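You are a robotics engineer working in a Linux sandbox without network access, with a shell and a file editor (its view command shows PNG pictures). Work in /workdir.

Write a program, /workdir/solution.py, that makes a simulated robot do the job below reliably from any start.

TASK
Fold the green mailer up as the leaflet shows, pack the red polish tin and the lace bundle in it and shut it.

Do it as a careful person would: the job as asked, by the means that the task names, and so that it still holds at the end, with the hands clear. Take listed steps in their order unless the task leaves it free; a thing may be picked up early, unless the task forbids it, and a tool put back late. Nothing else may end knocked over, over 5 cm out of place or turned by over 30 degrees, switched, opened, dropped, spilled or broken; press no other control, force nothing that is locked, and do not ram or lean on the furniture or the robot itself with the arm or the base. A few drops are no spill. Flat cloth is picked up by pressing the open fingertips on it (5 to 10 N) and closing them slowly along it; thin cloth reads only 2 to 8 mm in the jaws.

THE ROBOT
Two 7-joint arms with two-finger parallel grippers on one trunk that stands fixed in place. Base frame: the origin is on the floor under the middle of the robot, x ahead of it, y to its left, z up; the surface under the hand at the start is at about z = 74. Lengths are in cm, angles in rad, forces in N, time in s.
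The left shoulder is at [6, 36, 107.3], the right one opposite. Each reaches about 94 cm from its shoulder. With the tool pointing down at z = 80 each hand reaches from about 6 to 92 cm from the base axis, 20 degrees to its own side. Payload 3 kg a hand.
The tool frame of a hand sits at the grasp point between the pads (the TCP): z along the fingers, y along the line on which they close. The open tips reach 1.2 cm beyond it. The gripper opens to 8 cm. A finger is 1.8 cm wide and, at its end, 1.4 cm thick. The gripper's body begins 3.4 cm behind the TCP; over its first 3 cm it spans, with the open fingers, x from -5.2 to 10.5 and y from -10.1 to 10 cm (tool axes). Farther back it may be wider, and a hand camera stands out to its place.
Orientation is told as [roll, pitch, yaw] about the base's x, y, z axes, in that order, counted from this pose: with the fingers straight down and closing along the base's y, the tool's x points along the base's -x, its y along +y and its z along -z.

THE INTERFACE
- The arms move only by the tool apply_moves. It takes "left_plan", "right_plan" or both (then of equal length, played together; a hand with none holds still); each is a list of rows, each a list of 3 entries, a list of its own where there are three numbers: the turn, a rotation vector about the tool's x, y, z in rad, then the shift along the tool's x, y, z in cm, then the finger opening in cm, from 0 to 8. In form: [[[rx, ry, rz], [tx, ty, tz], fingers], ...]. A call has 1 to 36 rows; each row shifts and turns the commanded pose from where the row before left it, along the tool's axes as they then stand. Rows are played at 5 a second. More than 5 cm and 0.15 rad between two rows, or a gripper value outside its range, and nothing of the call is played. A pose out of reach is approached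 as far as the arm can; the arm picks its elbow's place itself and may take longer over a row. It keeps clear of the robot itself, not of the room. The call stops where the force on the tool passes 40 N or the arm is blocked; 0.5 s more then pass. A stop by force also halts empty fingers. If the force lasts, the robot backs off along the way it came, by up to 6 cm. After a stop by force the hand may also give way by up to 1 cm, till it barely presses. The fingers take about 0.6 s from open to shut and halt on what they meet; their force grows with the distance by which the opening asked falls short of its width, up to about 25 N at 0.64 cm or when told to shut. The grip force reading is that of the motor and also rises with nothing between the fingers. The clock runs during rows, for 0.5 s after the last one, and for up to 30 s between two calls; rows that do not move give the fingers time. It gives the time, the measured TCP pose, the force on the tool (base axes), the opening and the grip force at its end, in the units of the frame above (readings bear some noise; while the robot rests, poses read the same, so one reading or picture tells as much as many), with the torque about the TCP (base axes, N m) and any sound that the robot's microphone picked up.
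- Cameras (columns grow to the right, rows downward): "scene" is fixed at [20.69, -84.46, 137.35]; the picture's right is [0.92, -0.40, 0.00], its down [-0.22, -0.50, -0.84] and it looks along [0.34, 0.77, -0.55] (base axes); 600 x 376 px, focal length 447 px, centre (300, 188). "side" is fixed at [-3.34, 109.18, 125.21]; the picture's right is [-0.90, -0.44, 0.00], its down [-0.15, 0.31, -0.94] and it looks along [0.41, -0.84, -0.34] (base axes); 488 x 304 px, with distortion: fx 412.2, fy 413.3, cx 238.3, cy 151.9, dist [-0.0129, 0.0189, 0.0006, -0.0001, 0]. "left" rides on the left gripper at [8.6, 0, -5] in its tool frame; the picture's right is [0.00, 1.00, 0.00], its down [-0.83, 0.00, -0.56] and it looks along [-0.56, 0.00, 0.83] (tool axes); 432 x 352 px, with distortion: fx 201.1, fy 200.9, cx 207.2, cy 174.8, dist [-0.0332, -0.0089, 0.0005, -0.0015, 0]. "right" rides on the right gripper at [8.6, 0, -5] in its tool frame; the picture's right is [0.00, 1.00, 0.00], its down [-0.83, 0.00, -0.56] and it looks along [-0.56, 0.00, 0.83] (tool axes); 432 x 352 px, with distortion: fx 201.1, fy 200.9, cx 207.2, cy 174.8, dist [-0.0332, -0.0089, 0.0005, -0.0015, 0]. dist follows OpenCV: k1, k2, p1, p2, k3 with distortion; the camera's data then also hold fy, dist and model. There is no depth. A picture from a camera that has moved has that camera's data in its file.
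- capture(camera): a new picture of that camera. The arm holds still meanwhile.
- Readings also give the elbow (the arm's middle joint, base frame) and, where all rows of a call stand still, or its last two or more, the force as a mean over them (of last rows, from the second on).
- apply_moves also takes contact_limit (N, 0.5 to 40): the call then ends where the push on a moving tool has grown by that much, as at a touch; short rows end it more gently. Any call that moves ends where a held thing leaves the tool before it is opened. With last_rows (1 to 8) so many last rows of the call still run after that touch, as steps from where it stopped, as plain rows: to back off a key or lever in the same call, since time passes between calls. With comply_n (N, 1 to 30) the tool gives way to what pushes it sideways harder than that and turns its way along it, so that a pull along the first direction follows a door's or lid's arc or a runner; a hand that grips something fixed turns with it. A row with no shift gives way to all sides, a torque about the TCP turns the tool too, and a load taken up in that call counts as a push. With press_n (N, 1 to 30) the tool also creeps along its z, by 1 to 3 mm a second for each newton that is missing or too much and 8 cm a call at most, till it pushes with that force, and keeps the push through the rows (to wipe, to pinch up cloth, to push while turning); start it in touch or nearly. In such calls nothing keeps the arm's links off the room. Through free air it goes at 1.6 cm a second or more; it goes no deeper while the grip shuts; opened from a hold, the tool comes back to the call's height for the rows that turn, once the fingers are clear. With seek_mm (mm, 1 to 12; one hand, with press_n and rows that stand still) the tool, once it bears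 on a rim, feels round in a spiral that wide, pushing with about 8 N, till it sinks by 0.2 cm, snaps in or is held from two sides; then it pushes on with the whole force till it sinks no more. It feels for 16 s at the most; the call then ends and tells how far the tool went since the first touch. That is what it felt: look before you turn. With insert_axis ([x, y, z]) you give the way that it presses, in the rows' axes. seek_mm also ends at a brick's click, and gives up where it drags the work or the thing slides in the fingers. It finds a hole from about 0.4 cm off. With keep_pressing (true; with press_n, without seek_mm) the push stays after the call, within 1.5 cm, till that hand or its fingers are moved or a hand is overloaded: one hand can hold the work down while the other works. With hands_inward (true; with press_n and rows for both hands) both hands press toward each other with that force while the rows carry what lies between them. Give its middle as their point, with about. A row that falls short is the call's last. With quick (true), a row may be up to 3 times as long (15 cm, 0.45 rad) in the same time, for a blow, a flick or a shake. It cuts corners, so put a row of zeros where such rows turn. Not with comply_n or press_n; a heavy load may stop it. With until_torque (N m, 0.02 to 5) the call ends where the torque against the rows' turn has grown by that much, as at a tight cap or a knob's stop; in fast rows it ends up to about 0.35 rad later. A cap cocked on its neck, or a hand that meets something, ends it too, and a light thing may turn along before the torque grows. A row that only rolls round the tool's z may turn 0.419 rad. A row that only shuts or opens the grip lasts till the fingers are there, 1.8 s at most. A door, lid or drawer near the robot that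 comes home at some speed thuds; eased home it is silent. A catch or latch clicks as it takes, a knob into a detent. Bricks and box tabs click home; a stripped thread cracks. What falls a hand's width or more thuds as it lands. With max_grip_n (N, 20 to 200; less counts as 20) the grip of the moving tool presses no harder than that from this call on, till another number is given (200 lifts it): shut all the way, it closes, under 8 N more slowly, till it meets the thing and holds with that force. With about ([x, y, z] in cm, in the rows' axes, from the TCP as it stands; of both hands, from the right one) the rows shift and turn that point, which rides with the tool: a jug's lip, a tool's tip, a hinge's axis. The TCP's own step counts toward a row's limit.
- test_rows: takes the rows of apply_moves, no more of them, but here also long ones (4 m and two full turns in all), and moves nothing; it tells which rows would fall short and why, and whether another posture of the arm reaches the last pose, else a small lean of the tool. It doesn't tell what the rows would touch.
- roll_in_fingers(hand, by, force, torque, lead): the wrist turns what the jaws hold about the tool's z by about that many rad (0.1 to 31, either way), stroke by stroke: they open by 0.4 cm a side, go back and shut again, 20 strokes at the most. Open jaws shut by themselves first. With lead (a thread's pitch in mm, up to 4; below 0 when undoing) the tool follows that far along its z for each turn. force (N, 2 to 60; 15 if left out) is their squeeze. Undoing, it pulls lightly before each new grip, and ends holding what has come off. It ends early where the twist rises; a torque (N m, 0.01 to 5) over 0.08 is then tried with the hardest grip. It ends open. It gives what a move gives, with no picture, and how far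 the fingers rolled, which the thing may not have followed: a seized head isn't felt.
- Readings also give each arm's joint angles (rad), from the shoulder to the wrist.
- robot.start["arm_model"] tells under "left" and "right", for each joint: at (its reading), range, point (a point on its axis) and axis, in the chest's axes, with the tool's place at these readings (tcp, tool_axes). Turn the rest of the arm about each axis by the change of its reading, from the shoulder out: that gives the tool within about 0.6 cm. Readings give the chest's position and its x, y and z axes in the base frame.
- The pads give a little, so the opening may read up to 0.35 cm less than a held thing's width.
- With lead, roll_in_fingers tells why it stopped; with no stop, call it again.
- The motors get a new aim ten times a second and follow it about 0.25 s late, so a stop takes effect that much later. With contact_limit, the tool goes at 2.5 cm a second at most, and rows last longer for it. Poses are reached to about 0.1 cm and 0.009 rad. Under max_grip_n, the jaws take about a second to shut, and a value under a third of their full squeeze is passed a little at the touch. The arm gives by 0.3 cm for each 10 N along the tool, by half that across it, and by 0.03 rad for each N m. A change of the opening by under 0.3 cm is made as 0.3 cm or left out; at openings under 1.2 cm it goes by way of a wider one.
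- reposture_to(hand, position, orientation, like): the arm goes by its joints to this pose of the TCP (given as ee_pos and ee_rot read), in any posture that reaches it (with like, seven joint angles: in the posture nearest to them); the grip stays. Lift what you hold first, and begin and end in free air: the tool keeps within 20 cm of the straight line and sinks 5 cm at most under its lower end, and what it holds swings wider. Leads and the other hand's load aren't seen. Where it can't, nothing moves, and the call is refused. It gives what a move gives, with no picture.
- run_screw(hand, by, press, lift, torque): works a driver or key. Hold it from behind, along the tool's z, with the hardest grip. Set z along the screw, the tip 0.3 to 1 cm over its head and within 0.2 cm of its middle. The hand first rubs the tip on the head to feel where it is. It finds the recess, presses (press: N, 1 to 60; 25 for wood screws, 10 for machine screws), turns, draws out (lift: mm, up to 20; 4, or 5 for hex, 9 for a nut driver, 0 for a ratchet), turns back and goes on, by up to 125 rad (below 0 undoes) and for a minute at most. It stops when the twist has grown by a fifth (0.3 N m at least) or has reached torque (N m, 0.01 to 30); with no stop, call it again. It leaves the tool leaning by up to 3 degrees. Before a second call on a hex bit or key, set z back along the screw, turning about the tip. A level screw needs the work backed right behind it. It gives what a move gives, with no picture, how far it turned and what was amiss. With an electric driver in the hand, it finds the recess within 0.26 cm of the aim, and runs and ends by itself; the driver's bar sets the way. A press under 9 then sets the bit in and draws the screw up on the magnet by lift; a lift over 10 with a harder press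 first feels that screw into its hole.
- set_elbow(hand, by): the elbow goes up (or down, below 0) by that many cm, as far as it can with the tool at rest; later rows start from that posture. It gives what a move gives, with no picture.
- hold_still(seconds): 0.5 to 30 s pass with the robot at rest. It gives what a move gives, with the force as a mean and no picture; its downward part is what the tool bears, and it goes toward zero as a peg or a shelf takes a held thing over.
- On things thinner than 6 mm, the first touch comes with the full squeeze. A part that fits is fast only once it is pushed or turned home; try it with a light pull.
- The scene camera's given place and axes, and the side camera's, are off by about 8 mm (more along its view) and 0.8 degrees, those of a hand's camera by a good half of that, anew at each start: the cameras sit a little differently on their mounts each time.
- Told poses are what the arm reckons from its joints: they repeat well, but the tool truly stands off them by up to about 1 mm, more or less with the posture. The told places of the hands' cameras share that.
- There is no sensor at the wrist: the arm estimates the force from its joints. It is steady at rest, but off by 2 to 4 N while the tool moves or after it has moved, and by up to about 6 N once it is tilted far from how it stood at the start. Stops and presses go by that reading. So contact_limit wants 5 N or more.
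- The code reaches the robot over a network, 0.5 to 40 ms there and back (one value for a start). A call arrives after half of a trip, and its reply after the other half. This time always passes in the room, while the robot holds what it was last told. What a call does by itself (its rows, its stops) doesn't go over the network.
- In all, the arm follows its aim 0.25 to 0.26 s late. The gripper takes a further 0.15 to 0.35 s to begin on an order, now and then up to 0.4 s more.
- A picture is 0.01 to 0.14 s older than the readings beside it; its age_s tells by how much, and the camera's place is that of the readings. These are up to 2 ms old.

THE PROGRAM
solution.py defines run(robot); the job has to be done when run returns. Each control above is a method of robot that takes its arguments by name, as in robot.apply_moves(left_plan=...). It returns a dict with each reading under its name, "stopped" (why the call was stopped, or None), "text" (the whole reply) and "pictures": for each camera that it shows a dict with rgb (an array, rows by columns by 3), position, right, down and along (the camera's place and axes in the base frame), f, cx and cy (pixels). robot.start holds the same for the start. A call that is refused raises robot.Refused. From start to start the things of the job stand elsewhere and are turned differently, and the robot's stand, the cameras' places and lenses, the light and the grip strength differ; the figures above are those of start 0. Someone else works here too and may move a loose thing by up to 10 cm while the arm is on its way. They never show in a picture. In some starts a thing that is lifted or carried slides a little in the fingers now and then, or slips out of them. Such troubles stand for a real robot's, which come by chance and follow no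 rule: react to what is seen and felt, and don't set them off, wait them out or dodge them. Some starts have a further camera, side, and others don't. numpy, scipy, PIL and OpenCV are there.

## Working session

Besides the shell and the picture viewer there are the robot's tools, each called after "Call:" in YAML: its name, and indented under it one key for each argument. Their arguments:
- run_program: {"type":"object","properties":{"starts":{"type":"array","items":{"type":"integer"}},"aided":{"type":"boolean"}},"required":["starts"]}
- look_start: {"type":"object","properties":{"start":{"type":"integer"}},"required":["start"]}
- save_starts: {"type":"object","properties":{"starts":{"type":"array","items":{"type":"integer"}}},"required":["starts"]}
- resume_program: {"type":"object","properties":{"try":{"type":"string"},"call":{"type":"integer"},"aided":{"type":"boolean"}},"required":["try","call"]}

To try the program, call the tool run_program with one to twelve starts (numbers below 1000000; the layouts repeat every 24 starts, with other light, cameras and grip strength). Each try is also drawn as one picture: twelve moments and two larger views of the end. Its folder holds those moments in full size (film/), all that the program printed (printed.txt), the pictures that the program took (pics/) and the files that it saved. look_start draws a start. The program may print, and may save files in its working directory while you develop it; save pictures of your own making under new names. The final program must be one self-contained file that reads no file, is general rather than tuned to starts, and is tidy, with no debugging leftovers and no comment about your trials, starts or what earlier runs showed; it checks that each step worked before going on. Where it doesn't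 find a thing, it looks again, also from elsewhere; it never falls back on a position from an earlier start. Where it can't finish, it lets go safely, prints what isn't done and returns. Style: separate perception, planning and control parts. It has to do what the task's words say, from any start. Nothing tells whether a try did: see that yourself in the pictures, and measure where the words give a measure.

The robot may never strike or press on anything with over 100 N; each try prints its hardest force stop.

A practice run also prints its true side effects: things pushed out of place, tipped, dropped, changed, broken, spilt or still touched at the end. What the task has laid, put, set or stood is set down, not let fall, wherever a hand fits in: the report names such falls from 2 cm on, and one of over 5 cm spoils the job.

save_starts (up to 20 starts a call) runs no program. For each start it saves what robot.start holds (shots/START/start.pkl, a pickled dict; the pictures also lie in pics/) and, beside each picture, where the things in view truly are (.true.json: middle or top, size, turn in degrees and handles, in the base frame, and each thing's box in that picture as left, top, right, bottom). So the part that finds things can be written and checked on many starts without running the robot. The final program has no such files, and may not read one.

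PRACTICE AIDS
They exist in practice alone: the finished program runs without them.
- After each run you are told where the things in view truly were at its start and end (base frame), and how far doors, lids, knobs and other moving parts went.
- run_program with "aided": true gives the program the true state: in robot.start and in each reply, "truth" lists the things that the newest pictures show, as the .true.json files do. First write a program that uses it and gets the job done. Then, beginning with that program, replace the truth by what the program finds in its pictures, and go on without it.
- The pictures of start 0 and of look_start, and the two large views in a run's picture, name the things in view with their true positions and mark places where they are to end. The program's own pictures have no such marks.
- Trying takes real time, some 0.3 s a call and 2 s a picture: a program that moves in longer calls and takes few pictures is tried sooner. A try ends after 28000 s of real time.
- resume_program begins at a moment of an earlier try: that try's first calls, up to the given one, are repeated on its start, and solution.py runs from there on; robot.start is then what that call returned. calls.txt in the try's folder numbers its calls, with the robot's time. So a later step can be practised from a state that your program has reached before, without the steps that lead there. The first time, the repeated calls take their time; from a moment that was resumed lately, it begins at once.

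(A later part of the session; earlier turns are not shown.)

```bash
cd /workdir
mkdir -p src; cat > src/a_base.py <<'E'
"""Fold a flat mailer blank into a box, pack a tin and a lace bundle in it and shut it.

Units are cm, N and degrees. The mailer frame has its origin on the table under the middle of
the box's base, X toward the lid, Y to the left of X and Z up.
"""
import cv2
import numpy as np
from scipy.optimize import least_squares
from scipy.spatial.transform import Rotation

LEFT, RIGHT = "left", "right"
OTHER = {LEFT: RIGHT, RIGHT: LEFT}
HAND_ON = {1: LEFT, -1: RIGHT}      # the hand that works on the +Y and on the -Y side
TOOL_DOWN = np.diag([-1.0, 1.0, -1.0])
TIP = 1.2                           # the finger tips lie this far beyond the TCP
FINGER = 1.4                        # thickness of a finger at its tip


class Failure(Exception):
    """A step could not be done."""


# =================================================================================== geometry

def sin(deg):
    return np.sin(np.radians(deg))


def cos(deg):
    return np.cos(np.radians(deg))


def wrap(deg):
    return (deg + 180.0) % 360.0 - 180.0


def spin(axis, deg):
    """Rotation matrix about a unit axis."""
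    x, y, z = axis
    k = np.array([[0.0, -z, y], [z, 0.0, -x], [-y, x, 0.0]])
    return np.eye(3) + sin(deg) * k + (1.0 - cos(deg)) * k @ k


def yaw(deg):
    return spin((0, 0, 1), deg)


def rotvec(matrix):
    return Rotation.from_matrix(matrix).as_rotvec()


def down(camera_heading):
    """Tool pointing down, with its camera toward this heading."""
    return yaw(camera_heading - 180.0) @ TOOL_DOWN


def lean(heading, deg):
    """Rotation that tips the top of the tool toward this heading."""
    return spin((-sin(heading), cos(heading), 0.0), deg)


def pad(rot, opening, heading, along=TIP):
    """Tool coordinates of a point on the pad of the finger that lies toward this heading."""
    side = np.sign(rot[:, 1] @ (cos(heading), sin(heading), 0.0))
    return np.array([0.0, side * opening / 2.0, along])


def lowest_tip(rot, opening):
    """Height of the lowest corner of the finger tips over the point midway between them."""
    reach = opening / 2.0 + FINGER
    return -0.88 * abs(rot[2, 0]) - reach * abs(rot[2, 1])


class Pose:
    """Where a hand is to be: TCP position, tool axes and finger opening."""

    def __init__(self, position, rot, opening):
        self.p, self.rot, self.opening = np.array(position, float), rot, float(opening)

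    def shifted(self, shift):
        return Pose(self.p + shift, self.rot, self.opening)

    def raised(self, height):
        return self.shifted((0.0, 0.0, height))

    def backed(self, distance):
        return self.shifted(-distance * self.rot[:, 2])

    def opened(self, opening):
        return Pose(self.p, self.rot, opening)

    def toward(self, other, share):
        turn = Rotation.from_rotvec(rotvec(self.rot.T @ other.rot) * share).as_matrix()
        return Pose(self.p + (other.p - self.p) * share, self.rot @ turn, other.opening)

    def steps_to(self, other, step, turn):
        angle = np.degrees(np.linalg.norm(rotvec(self.rot.T @ other.rot)))
        return int(max(1, np.ceil(max(np.linalg.norm(other.p - self.p) / step, angle / turn) - 1e-6)))


class Frame:
    """A frame that stands on the table."""

    def __init__(self, origin, heading):
        self.origin, self.heading, self.rot = np.array(origin, float), float(heading), yaw(heading)

    def world(self, points):
        return np.asarray(points, float) @ self.rot.T + self.origin

    def local(self, points):
        return (np.asarray(points, float) - self.origin) @ self.rot

    def pose(self, point, rot, opening, tool_point=(0.0, 0.0, TIP)):
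        """The hand pose that puts a point of the tool on a point of this frame."""
        rot = self.rot @ rot
        return Pose(self.world(point) - rot @ np.asarray(tool_point, float), rot, opening)

    def carried(self, pose, goal):
        """A hand pose that moves along when this frame moves to the goal frame."""
        return Pose(goal.world(self.local(pose.p)), goal.rot @ self.rot.T @ pose.rot, pose.opening)

    def toward(self, other, share):
        return Frame(self.origin + (other.origin - self.origin) * share,
                     self.heading + wrap(other.heading - self.heading) * share)


def polar(centre, radius, deg):
    """(outward, up) of a point on a panel that is folded up by deg about a crease at centre."""
    return centre[0] + radius * cos(deg), centre[1] + radius * sin(deg)


def dense(start, path, step, turn):
    poses = []
    for goal in path:
        n = start.steps_to(goal, step, turn)
        poses += [start.toward(goal, (i + 1) / n) for i in range(n)]
        start = goal
    return poses

E
cat > src/c_arm.py <<'E'

# ============================================================================ planning: arms

class Kinematics:
    """One arm, from the model that the robot tells at the start."""

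    def __init__(self, start, hand):
        model = start["arm_model"][hand]
        axes, chest = np.array(start["chest axes"]).T, np.array(start["chest position"])
        self.zero, self.limits = np.array(model["at"]), np.array(model["range"])
        self.points = np.array(model["point"]) @ axes.T + chest
        self.axes = np.array(model["axis"]) @ axes.T
        self.axes /= np.linalg.norm(self.axes, axis=1)[:, None]
        self.tcp, self.tool = axes @ model["tcp"] + chest, axes @ np.array(model["tool_axes"]).T
        self.side = 1.0 if hand == LEFT else -1.0

    def forward(self, q):
        rot, shift, points, axes = np.eye(3), np.zeros(3), [], []
        turns = Rotation.from_rotvec(self.axes * (q - self.zero)[:, None]).as_matrix()
        for turn, point, axis in zip(turns, self.points, self.axes):
            points.append(rot @ point + shift)
            axes.append(rot @ axis)
            shift, rot = shift + rot @ (point - turn @ point), rot @ turn
        return rot @ self.tcp + shift, rot @ self.tool, np.array(points), np.array(axes)

    def solve(self, pose, q, rounds=8, swivel=None):
        """Least joint motion from q to the pose; with swivel, the elbow is drawn that far out."""
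        for i in range(rounds):
            p, rot, points, axes = self.forward(q)
            error = np.r_[(pose.p - p) / 30.0, rotvec(pose.rot @ rot.T)]
            steering = swivel is not None and i < rounds - 6
            if np.linalg.norm(error) < 1e-3 and not steering:
                break
            jac = np.vstack([np.cross(axes, p - points).T / 30.0, axes.T])
            inverse = jac.T @ np.linalg.inv(jac @ jac.T + 1e-3 * np.eye(6))
            step = inverse @ error
            if steering:
                step += (np.eye(7) - inverse @ jac)[:, 2] * (swivel - q[2])
            q = np.clip(q + step * min(1.0, 0.5 / (np.abs(step).max() + 1e-9)), *self.limits.T)
        return q, np.linalg.norm(error), points

    def ease(self, q, points):
        """How far a posture is from joint limits, singular wrists and a low or inward elbow."""
        limit = np.minimum(q - self.limits[:, 0], self.limits[:, 1] - q).min()
        elbow = points[3] - points[0]
        return min(limit + 0.25, 0.8 * q[5], (elbow[2] + 10.0) / 25.0, (self.side * elbow[1] + 25.0) / 25.0)

    def follow(self, q, poses):
        """The worst ease along a path that is tracked from q, and the last posture."""
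        worst = 9.0
        for pose in poses:
            q, error, points = self.solve(pose, q)
            worst = min(worst, self.ease(q, points) if error < 4e-3 else -error)
            if worst < 0.0:
                break
        return worst, q

    def posture_for(self, path):
        """The best posture in which to begin a path, with its score (below 0: out of reach)."""
        poses = dense(path[0], path, 8.0, 20.0)
        best = (-9.0, None)
        for swivel in (1.1, 0.7, 0.2):
            for roll, twist in ((-1.0, -2.4), (-1.0, 0.6), (1.0, -0.8)):
                seed = np.array([0.2 - 0.5 * swivel, 0.4 + 0.6 * swivel, swivel, 2.0, roll * swivel, 1.1, twist])
                q, _, _ = self.solve(path[0], seed, 24, swivel)
                score = self.follow(q, poses)[0]
                if score > best[0] + 0.02:
                    best = (score, q)
            if best[0] > 0.6:
                break
        return best

E
cat > src/e_ctl.py <<'E'

# ============================================================================ control: hands

class Hands:
    """Moves the two hands through poses in the base frame."""

    STIFFNESS = 28.0    # N for each cm that a hand is sent into what it touches

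    def __init__(self, robot):
        self.robot, self.state = robot, robot.start
        self.arm = {hand: Kinematics(robot.start, hand) for hand in OTHER}
        self.aim = {hand: self.measured(hand) for hand in OTHER}
        self.rest_force = {hand: np.zeros(3) for hand in OTHER}

    def measured(self, hand):
        rot = Rotation.from_euler("xyz", self.state[hand + "_ee_rot"]).as_matrix() @ TOOL_DOWN
        return Pose(self.state[hand + "_ee_pos"], rot, np.clip(self.opening(hand), 0.0, 8.0))

    def opening(self, hand):
        return self.state[hand + "_opening"]

    def joints(self, hand):
        return np.array(self.state[hand + "_joint angles"])

    def force(self, hand):
        return np.array(self.state[hand + "_ft_force"]) - self.rest_force[hand]

    def tare(self, hand):
        self.rest_force[hand] = np.array(self.state[hand + "_ft_force"])

    def play(self, paths, step=3.0, turn=7.0, **options):
        """Plays paths (hand: poses, equally many for both). Tells why it stopped early, if it did."""
        rows = {hand: [] for hand in paths}
        last = {hand: self.aim[hand] for hand in paths}
        for goals in zip(*paths.values()):
            goals = dict(zip(paths, goals))
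            n = max(last[hand].steps_to(goals[hand], step, turn) for hand in paths)
            for hand in paths:
                rows[hand] += [last[hand].toward(goals[hand], (i + 1) / n) for i in range(n)]
            last = goals
        total = len(next(iter(rows.values())))
        size = -(-total // -(-total // 36))
        for first in range(0, total, size):
            plans = {}
            for hand in paths:
                plans[hand + "_plan"] = []
                for pose in rows[hand][first:first + size]:
                    here = self.aim[hand]
                    plans[hand + "_plan"].append([rotvec(here.rot.T @ pose.rot).tolist(),
                                                  (here.rot.T @ (pose.p - here.p)).tolist(), pose.opening])
                    self.aim[hand] = pose
            self.state = self.robot.apply_moves(**plans, **options)
            why = self.state["stopped"] or next((key for key in self.state if "out of reach" in key), None)
            if why:
                for hand in paths:
                    self.aim[hand] = self.measured(hand).opened(self.aim[hand].opening)
                return why
        return None

    def move(self, hand, path, step=3.0, turn=7.0, **options):
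        """Like play for one hand, but a stop is a failure."""
        why = self.play({hand: path if isinstance(path, list) else [path]}, step, turn, **options)
        if why:
            raise Failure(f"the {hand} hand was stopped: {why}")

    def grip(self, hand, opening, **options):
        self.move(hand, self.aim[hand].opened(opening), **options)

    def press(self, hand, newtons, travel=1.2):
        """Sends the hand down (or up) until it bears on the work with this force."""
        start = self.aim[hand].p[2]
        for _ in range(8):
            missing = newtons - self.force(hand)[2]
            room = travel - (start - self.aim[hand].p[2])
            if abs(missing) < 2.5 or room < 0.05:
                break
            self.move(hand, self.aim[hand].raised(-min(room, np.clip(missing / self.STIFFNESS, -0.6, 0.6))), 0.15)
        return self.force(hand)[2] > 0.6 * newtons

    def rise(self, hand, height):
        """Straight up to this height, as far as the arm reaches."""
        if self.aim[hand].p[2] < height - 0.5:
            self.play({hand: [self.aim[hand].raised(height - self.aim[hand].p[2])]}, 4.5)

    def fly(self, hand, path, height):
        """Goes at this height to over the first pose of a path, in a posture that suits the whole path."""
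        arm = self.arm[hand]
        over = path[0].raised(max(0.0, height - path[0].p[2]))
        self.rise(hand, min(height, over.p[2]))
        score, q = arm.posture_for([over] + path)
        if score < 0.0:
            raise Failure(f"the {hand} hand cannot reach its work")
        direct, _ = arm.follow(self.joints(hand), dense(self.aim[hand], [over] + path, 8.0, 20.0))
        self.trace(hand, score, direct, q)
        if direct > min(0.5, score - 0.1):
            self.move(hand, over, 4.5, 8.0)
            return
        angles = Rotation.from_matrix(over.rot @ TOOL_DOWN.T).as_euler("xyz")
        self.state = self.robot.reposture_to(hand=hand, position=over.p.tolist(), orientation=angles.tolist(),
                                             like=q.tolist())
        self.aim[hand] = self.measured(hand).opened(self.aim[hand].opening)
        self.move(hand, over)

    def trace(self, hand, score, direct, q): print('   fly', hand, '%.2f %.2f' % (score, direct), q)

E
cat > dev/dbg.py <<'E'

# ---- dev only
import builtins, traceback
np.set_printoptions(precision=2, suppress=True, linewidth=170)
_log=open('log.txt','w')
def print(*a): builtins.print(*a,file=_log,flush=True)
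_P={'front wall':(None,(-5.65,0),(0,1),(-8.77,0)),'back wall':(None,(5.65,0),(0,-1),(8.8,0)),
 'lid':('back wall',(11.95,0),(0,-1),(17.45,0)),'tuck flap':('lid',(22.92,0),(0,-1),(25.72,0))}
for _n,_s in (('left',1),('right',-1)):
    _P.update({_n+' front ear':('front wall',(-8.87,9.49*_s),(_s,0),(-8.66,12*_s)),_n+' back ear':('back wall',(8.87,9.49*_s),(_s,0),(8.66,12*_s)),
      _n+' outer wall':(None,(0,9.83*_s),(_s,0),(0,12.98*_s)),_n+' wall top':(_n+' outer wall',(0,16.12*_s),(_s,0),(0,16.48*_s)),
      _n+' inner wall':(_n+' wall top',(0,16.8*_s),(_s,0),(0,19.915*_s)),_n+' lid wing':('lid',(17.26,8.72*_s),(_s,0),(17.48,11.03*_s))})
def _ab(k): return ''.join(w[0] for w in k.split()) if ' ' in k else k
class Dbg:
    """truth helper"""
    def __init__(s,H): s.H=H; s.T={}; s.a={}; s.M=None
    def look(s,tag=None,cams=('scene',)):
        fresh={}
        for c in cams:
            try: rep=s.H.robot.capture(camera=c)
            except s.H.robot.Refused: continue
            for t in rep.get('truth') or []: fresh[t['name'].replace('green mailer ','')]=t
        s.T.update(fresh); a={_ab(k):t['now'] for k,t in fresh.items() if 'now' in t}; s.a.update(a)
        m=fresh.get('green mailer')
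        if m:
            th=[]
            for k,t in fresh.items():
                if k in('front wall','back wall','lid','tuck flap'): th.append(np.degrees(np.arctan2(t['axis'][1],t['axis'][0]))-(90 if k=='front wall' else -90))
            s.M=Frame((*m['centre'][:2],74.),m['yaw']+90)
            A=[(0,0)];B=[m['centre'][:2]]
            for k in('front wall','back wall','left outer wall','right outer wall'):
                if k in fresh: A.append(_P[k][1]); B.append(fresh[k]['pivot'][:2])
            if len(A)>2 and m['tilt']<2:
                A=np.array(A);B=np.array(B); x=A-A.mean(0); c=B-B.mean(0)
                th=np.degrees(np.arctan2((x[:,0]*c[:,1]-x[:,1]*c[:,0]).sum(),(x*c).sum())); th=s.M.heading+np.clip(wrap(th-s.M.heading),-.5,.5)
                s.M=Frame((*(B.mean(0)-yaw(th)[:2,:2]@A.mean(0)),74.),th)
        if tag is not None:
            print(tag,'|',' '.join('%s=%.0f'%(k,v) for k,v in sorted(a.items()) if abs(v)>1.6),'|',('%.1f %.1f z%.1f yaw%.0f tilt%d'%(*m['centre'],m['yaw']+90,m['tilt'])) if m else '?','|',
              *['%s%s/%.2f'%(h[0].upper(),(s.M.rot.T@s.H.force(h)).round().astype(int),s.H.opening(h)) for h in OTHER],'t%.0f'%s.H.state['time_s'])
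            builtins.print(repr(dict(tag=str(tag),a=s.a,o=s.M.origin.tolist(),yaw=s.M.heading,**{h:(s.H.measured(h).p.tolist(),s.H.measured(h).rot.tolist(),s.H.opening(h)) for h in OTHER})),file=open('states.txt','a'))
        return s.M
def guarded(f):
    def run(robot):
        try: f(robot)
        except Exception: print(traceback.format_exc()[-700:])
    return run
E
cat > dev/mk.sh <<'E'
#!/bin/bash
# solution.py = src parts + debug helpers + test read from stdin
cd /workdir; cat src/*.py dev/dbg.py - > solution.py; python3 -m py_compile solution.py
E
chmod +x dev/mk.sh
cat > dev/last.sh <<'E'
#!/bin/bash
for d in $(ls -d /workdir/runs/* | tail -${1:-1}); do echo $d calls $(tail -1 $d/calls.txt | cut -d' ' -f1); tail -5 $d/printed.txt; f=$(find $d -name log.txt); [ -n "$f" ] && cat $f; done
E
cat > src/f_fold.py <<'E'

# ======================================================================== control: the folds

FRONT, BACK, SIDE = -5.65, 5.65, 9.83       # creases round the base
ROLL, SIDE_TIP, FLAP_TIP = 16.8, 22.8, 28.5
WALL = 6.27
AXIS = 0.15                                  # height of the creases over the table
HANDLE_X = 2.5


def base_hold(box, x, y, camera, tilt_heading, tilt, opening, height=0.3):
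    """Finger tips on the base of the box."""
    rot = lean(tilt_heading, tilt) @ down(camera)
    return box.pose((x, y, height - lowest_tip(rot, opening)), rot, opening)


def side_pad(box, side, camera, point, roll, opening=8.0, along=TIP, x=HANDLE_X):
    """The outer pad at a point (outward, up) across a side panel."""
    rot = lean(90 * side, roll) @ down(camera)
    return box.pose((x, side * point[0], point[1]), rot, opening, pad(rot, opening, 90 * side, along))


def handle_grip(box, side, camera, deg, opening, radius=4.4):
    """The fingers astride the inner wall of a side panel that stands up by deg."""
    out, up = polar((ROLL, AXIS), radius, deg)
    return box.pose((HANDLE_X, side * out, up), lean(90 * side, 90 - deg) @ down(camera), opening)

E
dev/mk.sh <<'E'
@guarded
def run(robot):
    H=Hands(robot); D=Dbg(H); M=D.look('start'); s=-1; cam=180; G=Frame((45,10,74),0)
    hold=base_hold(M,HANDLE_X,-3*s,-90*s,-90*s,15,6)
    H.fly(LEFT,[hold],100); H.move(LEFT,hold.raised(.7)); H.tare(LEFT); H.move(LEFT,hold,.2); H.press(LEFT,9)
    L=lambda y,z,roll=3,**k: side_pad(M,s,cam,(y,z),roll,**k)
    grip=handle_grip(M,s,cam,55,0)
    H.fly(RIGHT,[L(23.6,1),grip,M.carried(grip,G)],100); H.move(RIGHT,L(23.6,1)); H.tare(RIGHT); H.move(RIGHT,L(23.6,-.03),.25)
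    H.move(RIGHT,L(22.45,-.03),.2); H.move(RIGHT,[L(22.4,.6),L(22.25,1.6)],.4); D.look('lift')
    H.move(RIGHT,[L(23.6,1.6),L(23.6,-.03)],.5); M=D.look('down'); H.press(LEFT,24); H.move(RIGHT,L(22.55,-.03),.2)
    H.move(RIGHT,[L(*polar((16.4,0),6.15,t),3+max(0,t-15)*32/40) for t in range(5,56,5)],1); D.look('up')
    H.move(RIGHT,[L(*polar((ROLL,AXIS),r,53),35) for r in (5.4,4.4)],.6); D.look('slid')
    for g in (6,4,2): H.move(RIGHT,[L(*polar((ROLL,AXIS),4.4,53),35,opening=g)]*2,1)
    grip=handle_grip(M,s,cam,55,0); H.move(RIGHT,[grip]*3,1); M=D.look('gripped')
    H.rise(LEFT,100); H.move(RIGHT,grip.raised(.4),1); D.look('free')
    H.move(RIGHT,[M.carried(grip.raised(.4),M.toward(G,f)) for f in (.25,.5,.75,1)],1.5,4); M=D.look('dragged')
    grip=H.aim[RIGHT].raised(-.4)
    def K(deg,roll,g=8,r=22.75,along=.3):
        rot=lean(0,roll)@down(90); o,u=polar((BACK,AXIS),r,deg); return M.pose((o,-2,u),rot,g,pad(rot,g,0,along))
    stroke=[K(t,20-t*.2,8,22.7-min(t,20)*.005) for t in range(10,140,8)]
    H.fly(LEFT,[K(4,20).shifted((1.2,0,0))]+stroke,95); H.move(LEFT,K(4,20).shifted((1.2,0,0))); H.tare(LEFT)
    H.move(RIGHT,grip.raised(2.8),1); D.look('lifted',('scene','left')); print(D.T['tuck flap']['centre'],M.local(D.T['tuck flap']['centre']))
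    H.move(LEFT,K(4,20),.3); H.move(RIGHT,grip,.6); H.tare(RIGHT); D.look('propped'); H.press(RIGHT,12); D.look('pressed')
    for i in range(0,len(stroke),3): H.move(LEFT,stroke[i:i+3],2.5); D.look(10+8*i+16)
    H.move(LEFT,stroke[::-1][1:10],2.5); H.move(LEFT,H.aim[LEFT].backed(5)); D.look('released')
E
```

```text
(no output)
```

Call:
run_program:
  starts: [13]
  aided: true

```text
start 13: the program ran to its end; ended at 61 s after 58 calls; force stops 0; side effects: wm box right inner is still touched; picture: runs/020_start13/film.png
truly, at the start (base frame, cm): green mailer middle [51.3, 9.3, 74.1], turned -83.0 degrees; red polish tin middle [58.0, 37.8, 75.0], turned -47.0 degrees; green mailer inside top [51.7, 9.4, 74.3], turned -83.0 degrees; lace bundle middle [46.5, -24.9, 74.8], turned -71.0 degrees; green mailer right back ear middle [61.3, -1.5, 74.1], turned to 0.0 degrees (shut 90.0, open 0.0); green mailer right inner wall middle [53.7, -10.4, 74.1], turned to 0.0 degrees (shut 90.0, open 0.0); green mailer right wall top middle [53.3, -7.0, 74.1], turned to 0.0 degrees (shut 90.0, open 0.0); green mailer right lid wing middle [70.0, 0.5, 74.1], turned to 0.0 degrees (shut 90.0, open 0.0); green mailer right outer wall middle [52.8, -3.6, 74.1], turned to -0.0 degrees (shut 90.0, open 0.0); green mailer left inner wall middle [48.8, 29.1, 74.1], turned to 0.0 degrees (shut 90.0, open 0.0); green mailer left wall top middle [49.2, 25.7, 74.1], turned to 0.0 degrees (shut 90.0, open 0.0); green mailer left back ear middle [58.4, 22.3, 74.1], turned to 0.0 degrees (shut 90.0, open 0.0); green mailer left outer wall middle [49.7, 22.2, 74.1], turned to -0.0 degrees (shut 90.0, open 0.0); leaflet middle [84.8, -32.5, 87.3], turned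 -77.0 degrees; green mailer left lid wing middle [67.3, 22.4, 74.1], turned to 0.0 degrees (shut 90.0, open 0.0); green mailer right front ear middle [44.1, -3.6, 74.1], turned to -0.0 degrees (shut 90.0, open 0.0)
truly, at the end (base frame, cm): green mailer middle [44.9, 11.1, 74.2], turned -89.0 degrees; red polish tin middle [58.0, 37.8, 75.0], turned -47.0 degrees; green mailer inside top [45.3, 11.1, 74.3], turned -89.0 degrees; lace bundle middle [46.2, -25.3, 74.8], turned -71.0 degrees; green mailer right inner wall middle [45.1, -8.1, 76.1], turned to 30.1 degrees (shut 90.0, open 0.0); green mailer right wall top middle [45.1, -5.4, 74.2], turned to 7.4 degrees (shut 90.0, open 0.0); green mailer right outer wall middle [45.1, -1.9, 74.1], turned to -0.0 degrees (shut 90.0, open 0.0); green mailer right back ear middle [53.7, -0.8, 74.2], turned to 0.0 degrees (shut 90.0, open 0.0); green mailer right front ear middle [36.4, -1.0, 74.2], turned to 0.0 degrees (shut 90.0, open 0.0); green mailer right lid wing middle [62.5, 0.3, 74.2], turned to 0.0 degrees (shut 90.0, open 0.0); green mailer back wall middle [53.8, 11.2, 74.2], turned to 0.0 degrees (shut 90.0, open 0.0); green mailer front wall middle [36.2, 11.0, 74.2], turned to 0.0 degrees (shut 90.0, open 0.0); green mailer lid middle [62.4, 11.3, 74.2], turned to 0.2 degrees (shut 90.0, open 0.0); green mailer tuck flap middle [70.7, 11.4, 74.2], turned to -0.0 degrees (shut 90.0, open 0.0); green mailer left lid wing middle [62.3, 22.3, 74.2], turned to 0.5 degrees (shut 90.0, open 0.0); green mailer left back ear middle [53.5, 23.2, 74.2], turned to 1.3 degrees (shut 90.0, open 0.0)
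truly, parts that move: green mailer right back ear turns from 90 (shut) to 0 (open) degrees: 0 at the start, 0 to 0 on the way, 0 at the end; green mailer right inner wall turns from 90 (shut) to 0 (open) degrees: 0 at the start, 0 to 37.9 on the way, 30.1 at the end; green mailer right wall top turns from 90 (shut) to 0 (open) degrees: 0 at the start, 0 to 26.4 on the way, 7.4 at the end; green mailer right lid wing turns from 90 (shut) to 0 (open) degrees: 0 at the start, 0 to 0 on the way, 0 at the end; green mailer right outer wall turns from 90 (shut) to 0 (open) degrees: -0 at the start, -0.1 to 15.2 on the way, -0 at the end; green mailer left inner wall turns from 90 (shut) to 0 (open) degrees: 0 at the start, 0 to 0 on the way, -0 at the end; green mailer left wall top turns from 90 (shut) to 0 (open) degrees: 0 at the start, 0 to 0.5 on the way, 0.5 at the end; green mailer left back ear turns from 90 (shut) to 0 (open) degrees: 0 at the start, 0 to 1.4 on the way, 1.3 at the end
```

```bash
cd /workdir; dev/last.sh
```

```text
/workdir/runs/020_start13 calls 58
start |  | 51.3 9.3 z74.1 yaw7 tilt0 | L[0 0 0]/7.99 R[0 0 0]/7.99 t0
   fly left 0.27 0.15 [-1.17  0.67  1.63  2.31 -0.63  0.82 -0.6 ]
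   fly right 0.01 0.02 [-0.59  0.26  1.1   2.11 -0.23  0.91  0.51]
lift | riw=3 row=3 rwt=4 | 51.2 10.0 z74.1 yaw7 tilt0 | L[-1  4  9]/6.01 R[ 0 -5 -1]/7.99 t17
down |  | 51.2 10.0 z74.1 yaw7 tilt0 | L[0 3 9]/6.01 R[2 1 0]/7.99 t19
up | riw=15 row=15 rwt=15 | 51.2 10.2 z74.1 yaw7 tilt0 | L[-3 10 22]/6.05 R[ 0 -2 -2]/7.99 t25
slid | riw=24 rwt=26 | 51.2 10.2 z74.1 yaw7 tilt0 | L[-3  9 22]/6.05 R[-2 -9  4]/7.99 t26
gripped | riw=32 rwt=21 | 51.2 10.2 z74.1 yaw7 tilt0 | L[-2  9 21]/6.05 R[ 0 -4  8]/0.29 t30
free | riw=33 rwt=21 | 51.2 10.2 z74.2 yaw7 tilt0 | L[-1  0 -1]/6.01 R[ 1 -1  1]/0.29 t33
dragged | riw=31 rwt=22 | 45.1 10.0 z74.1 yaw0 tilt0 | L[-1  0 -1]/6.01 R[2 1 0]/0.29 t35
   fly left 0.44 0.40 [-0.12  1.18  1.1   0.92 -0.75  1.74 -0.89]
lifted | riw=25 row=7 rwt=19 | 45.0 9.8 z74.8 yaw0 tilt3 | L[0 0 0]/7.99 R[0 0 0]/0.25 t40
[70.8, 9.8, 74.8] [25.66 -0.1   0.8 ]
propped | riw=36 rwt=17 | 44.9 10.0 z74.2 yaw0 tilt0 | L[1 0 1]/7.99 R[0 0 0]/0.25 t42
pressed | riw=31 rwt=7 | 44.9 11.1 z74.2 yaw1 tilt0 | L[0 0 0]/7.99 R[ 3  7 -3]/0.68 t46
26 | riw=30 rwt=8 | 44.9 11.1 z74.2 yaw1 tilt0 | L[ 1 -1 -1]/7.99 R[ 2  2 -2]/0.68 t48
50 | riw=30 rwt=8 | 44.9 11.1 z74.2 yaw1 tilt0 | L[ 1 -1  0]/7.99 R[ 2  3 -3]/0.68 t49
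74 | riw=30 rwt=8 | 44.9 11.1 z74.2 yaw1 tilt0 | L[ 2 -1 -1]/7.99 R[ 2  4 -4]/0.68 t51
98 | riw=30 rwt=8 | 44.9 11.1 z74.2 yaw1 tilt0 | L[ 2  0 -1]/7.99 R[ 1  4 -2]/0.68 t53
122 | riw=30 rwt=8 | 44.9 11.1 z74.2 yaw1 tilt0 | L[ 2  0 -2]/7.99 R[ 0  3 -1]/0.68 t55
146 | riw=30 rwt=8 | 44.9 11.1 z74.2 yaw1 tilt0 | L[ 2 -2 -1]/7.99 R[ 1  4 -1]/0.68 t56
released | riw=30 rwt=7 | 44.9 11.1 z74.2 yaw1 tilt0 | L[1 0 0]/7.99 R[ 0  2 -1]/0.68 t61
```

```bash
cd /workdir; ls; wc -l src/*.py dev/*; cat dev/mk.sh dev/last.sh
```

```text
__pycache__
dev
pics
runs
shots
solution.py
src
start0
tmp
  139 src/a_base.py
   72 src/c_arm.py
  105 src/e_ctl.py
   27 src/f_fold.py
   46 dev/dbg.py
   63 dev/geo.py
   29 dev/kin.py
    2 dev/last.sh
    9 dev/lay.py
  121 dev/lib0.py
    3 dev/mk.sh
   12 dev/top.py
   19 dev/vis.py
  647 total
#!/bin/bash
# solution.py = src parts + debug helpers + test read from stdin
cd /workdir; cat src/*.py dev/dbg.py - > solution.py; python3 -m py_compile solution.py
#!/bin/bash
for d in $(ls -d /workdir/runs/* | tail -${1:-1}); do echo $d calls $(tail -1 $d/calls.txt | cut -d' ' -f1); tail -5 $d/printed.txt; f=$(find $d -name log.txt); [ -n "$f" ] && cat $f; done
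```

```bash
cd /workdir; cat src/a_base.py src/c_arm.py
```

```text
"""Fold a flat mailer blank into a box, pack a tin and a lace bundle in it and shut it.

Units are cm, N and degrees. The mailer frame has its origin on the table under the middle of
the box's base, X toward the lid, Y to the left of X and Z up.
"""
import cv2
import numpy as np
from scipy.optimize import least_squares
from scipy.spatial.transform import Rotation

LEFT, RIGHT = "left", "right"
OTHER = {LEFT: RIGHT, RIGHT: LEFT}
HAND_ON = {1: LEFT, -1: RIGHT}      # the hand that works on the +Y and on the -Y side
TOOL_DOWN = np.diag([-1.0, 1.0, -1.0])
TIP = 1.2                           # the finger tips lie this far beyond the TCP
FINGER = 1.4                        # thickness of a finger at its tip


class Failure(Exception):
    """A step could not be done."""


# =================================================================================== geometry

def sin(deg):
    return np.sin(np.radians(deg))


def cos(deg):
    return np.cos(np.radians(deg))


def wrap(deg):
    return (deg + 180.0) % 360.0 - 180.0


def spin(axis, deg):
    """Rotation matrix about a unit axis."""
    x, y, z = axis
    k = np.array([[0.0, -z, y], [z, 0.0, -x], [-y, x, 0.0]])
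    return np.eye(3) + sin(deg) * k + (1.0 - cos(deg)) * k @ k


def yaw(deg):
    return spin((0, 0, 1), deg)


def rotvec(matrix):
    return Rotation.from_matrix(matrix).as_rotvec()


def down(camera_heading):
    """Tool pointing down, with its camera toward this heading."""
    return yaw(camera_heading - 180.0) @ TOOL_DOWN


def lean(heading, deg):
    """Rotation that tips the top of the tool toward this heading."""
    return spin((-sin(heading), cos(heading), 0.0), deg)


def pad(rot, opening, heading, along=TIP):
    """Tool coordinates of a point on the pad of the finger that lies toward this heading."""
    side = np.sign(rot[:, 1] @ (cos(heading), sin(heading), 0.0))
    return np.array([0.0, side * opening / 2.0, along])


def lowest_tip(rot, opening):
    """Height of the lowest corner of the finger tips over the point midway between them."""
    reach = opening / 2.0 + FINGER
    return -0.88 * abs(rot[2, 0]) - reach * abs(rot[2, 1])


class Pose:
    """Where a hand is to be: TCP position, tool axes and finger opening."""

    def __init__(self, position, rot, opening):
        self.p, self.rot, self.opening = np.array(position, float), rot, float(opening)

    def shifted(self, shift):
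        return Pose(self.p + shift, self.rot, self.opening)

    def raised(self, height):
        return self.shifted((0.0, 0.0, height))

    def backed(self, distance):
        return self.shifted(-distance * self.rot[:, 2])

    def opened(self, opening):
        return Pose(self.p, self.rot, opening)

    def toward(self, other, share):
        turn = Rotation.from_rotvec(rotvec(self.rot.T @ other.rot) * share).as_matrix()
        return Pose(self.p + (other.p - self.p) * share, self.rot @ turn, other.opening)

    def steps_to(self, other, step, turn):
        angle = np.degrees(np.linalg.norm(rotvec(self.rot.T @ other.rot)))
        return int(max(1, np.ceil(max(np.linalg.norm(other.p - self.p) / step, angle / turn) - 1e-6)))


class Frame:
    """A frame that stands on the table."""

    def __init__(self, origin, heading):
        self.origin, self.heading, self.rot = np.array(origin, float), float(heading), yaw(heading)

    def world(self, points):
        return np.asarray(points, float) @ self.rot.T + self.origin

    def local(self, points):
        return (np.asarray(points, float) - self.origin) @ self.rot

    def pose(self, point, rot, opening, tool_point=(0.0, 0.0, TIP)):
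        """The hand pose that puts a point of the tool on a point of this frame."""
        rot = self.rot @ rot
        return Pose(self.world(point) - rot @ np.asarray(tool_point, float), rot, opening)

    def carried(self, pose, goal):
        """A hand pose that moves along when this frame moves to the goal frame."""
        return Pose(goal.world(self.local(pose.p)), goal.rot @ self.rot.T @ pose.rot, pose.opening)

    def toward(self, other, share):
        return Frame(self.origin + (other.origin - self.origin) * share,
                     self.heading + wrap(other.heading - self.heading) * share)


def polar(centre, radius, deg):
    """(outward, up) of a point on a panel that is folded up by deg about a crease at centre."""
    return centre[0] + radius * cos(deg), centre[1] + radius * sin(deg)


def dense(start, path, step, turn):
    poses = []
    for goal in path:
        n = start.steps_to(goal, step, turn)
        poses += [start.toward(goal, (i + 1) / n) for i in range(n)]
        start = goal
    return poses


# ============================================================================ planning: arms

class Kinematics:
    """One arm, from the model that the robot tells at the start."""

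    def __init__(self, start, hand):
        model = start["arm_model"][hand]
        axes, chest = np.array(start["chest axes"]).T, np.array(start["chest position"])
        self.zero, self.limits = np.array(model["at"]), np.array(model["range"])
        self.points = np.array(model["point"]) @ axes.T + chest
        self.axes = np.array(model["axis"]) @ axes.T
        self.axes /= np.linalg.norm(self.axes, axis=1)[:, None]
        self.tcp, self.tool = axes @ model["tcp"] + chest, axes @ np.array(model["tool_axes"]).T
        self.side = 1.0 if hand == LEFT else -1.0

    def forward(self, q):
        rot, shift, points, axes = np.eye(3), np.zeros(3), [], []
        turns = Rotation.from_rotvec(self.axes * (q - self.zero)[:, None]).as_matrix()
        for turn, point, axis in zip(turns, self.points, self.axes):
            points.append(rot @ point + shift)
            axes.append(rot @ axis)
            shift, rot = shift + rot @ (point - turn @ point), rot @ turn
        return rot @ self.tcp + shift, rot @ self.tool, np.array(points), np.array(axes)

    def solve(self, pose, q, rounds=8, swivel=None):
        """Least joint motion from q to the pose; with swivel, the elbow is drawn that far out."""
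        for i in range(rounds):
            p, rot, points, axes = self.forward(q)
            error = np.r_[(pose.p - p) / 30.0, rotvec(pose.rot @ rot.T)]
            steering = swivel is not None and i < rounds - 6
            if np.linalg.norm(error) < 1e-3 and not steering:
                break
            jac = np.vstack([np.cross(axes, p - points).T / 30.0, axes.T])
            inverse = jac.T @ np.linalg.inv(jac @ jac.T + 1e-3 * np.eye(6))
            step = inverse @ error
            if steering:
                step += (np.eye(7) - inverse @ jac)[:, 2] * (swivel - q[2])
            q = np.clip(q + step * min(1.0, 0.5 / (np.abs(step).max() + 1e-9)), *self.limits.T)
        return q, np.linalg.norm(error), points

    def ease(self, q, points):
        """How far a posture is from joint limits, singular wrists and a low or inward elbow."""
        limit = np.minimum(q - self.limits[:, 0], self.limits[:, 1] - q).min()
        elbow = points[3] - points[0]
        return min(limit + 0.25, 0.8 * q[5], (elbow[2] + 10.0) / 25.0, (self.side * elbow[1] + 25.0) / 25.0)

    def follow(self, q, poses):
        """The worst ease along a path that is tracked from q, and the last posture."""
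        worst = 9.0
        for pose in poses:
            q, error, points = self.solve(pose, q)
            worst = min(worst, self.ease(q, points) if error < 4e-3 else -error)
            if worst < 0.0:
                break
        return worst, q

    def posture_for(self, path):
        """The best posture in which to begin a path, with its score (below 0: out of reach)."""
        poses = dense(path[0], path, 8.0, 20.0)
        best = (-9.0, None)
        for swivel in (1.1, 0.7, 0.2):
            for roll, twist in ((-1.0, -2.4), (-1.0, 0.6), (1.0, -0.8)):
                seed = np.array([0.2 - 0.5 * swivel, 0.4 + 0.6 * swivel, swivel, 2.0, roll * swivel, 1.1, twist])
                q, _, _ = self.solve(path[0], seed, 24, swivel)
                score = self.follow(q, poses)[0]
                if score > best[0] + 0.02:
                    best = (score, q)
            if best[0] > 0.6:
                break
        return best
```

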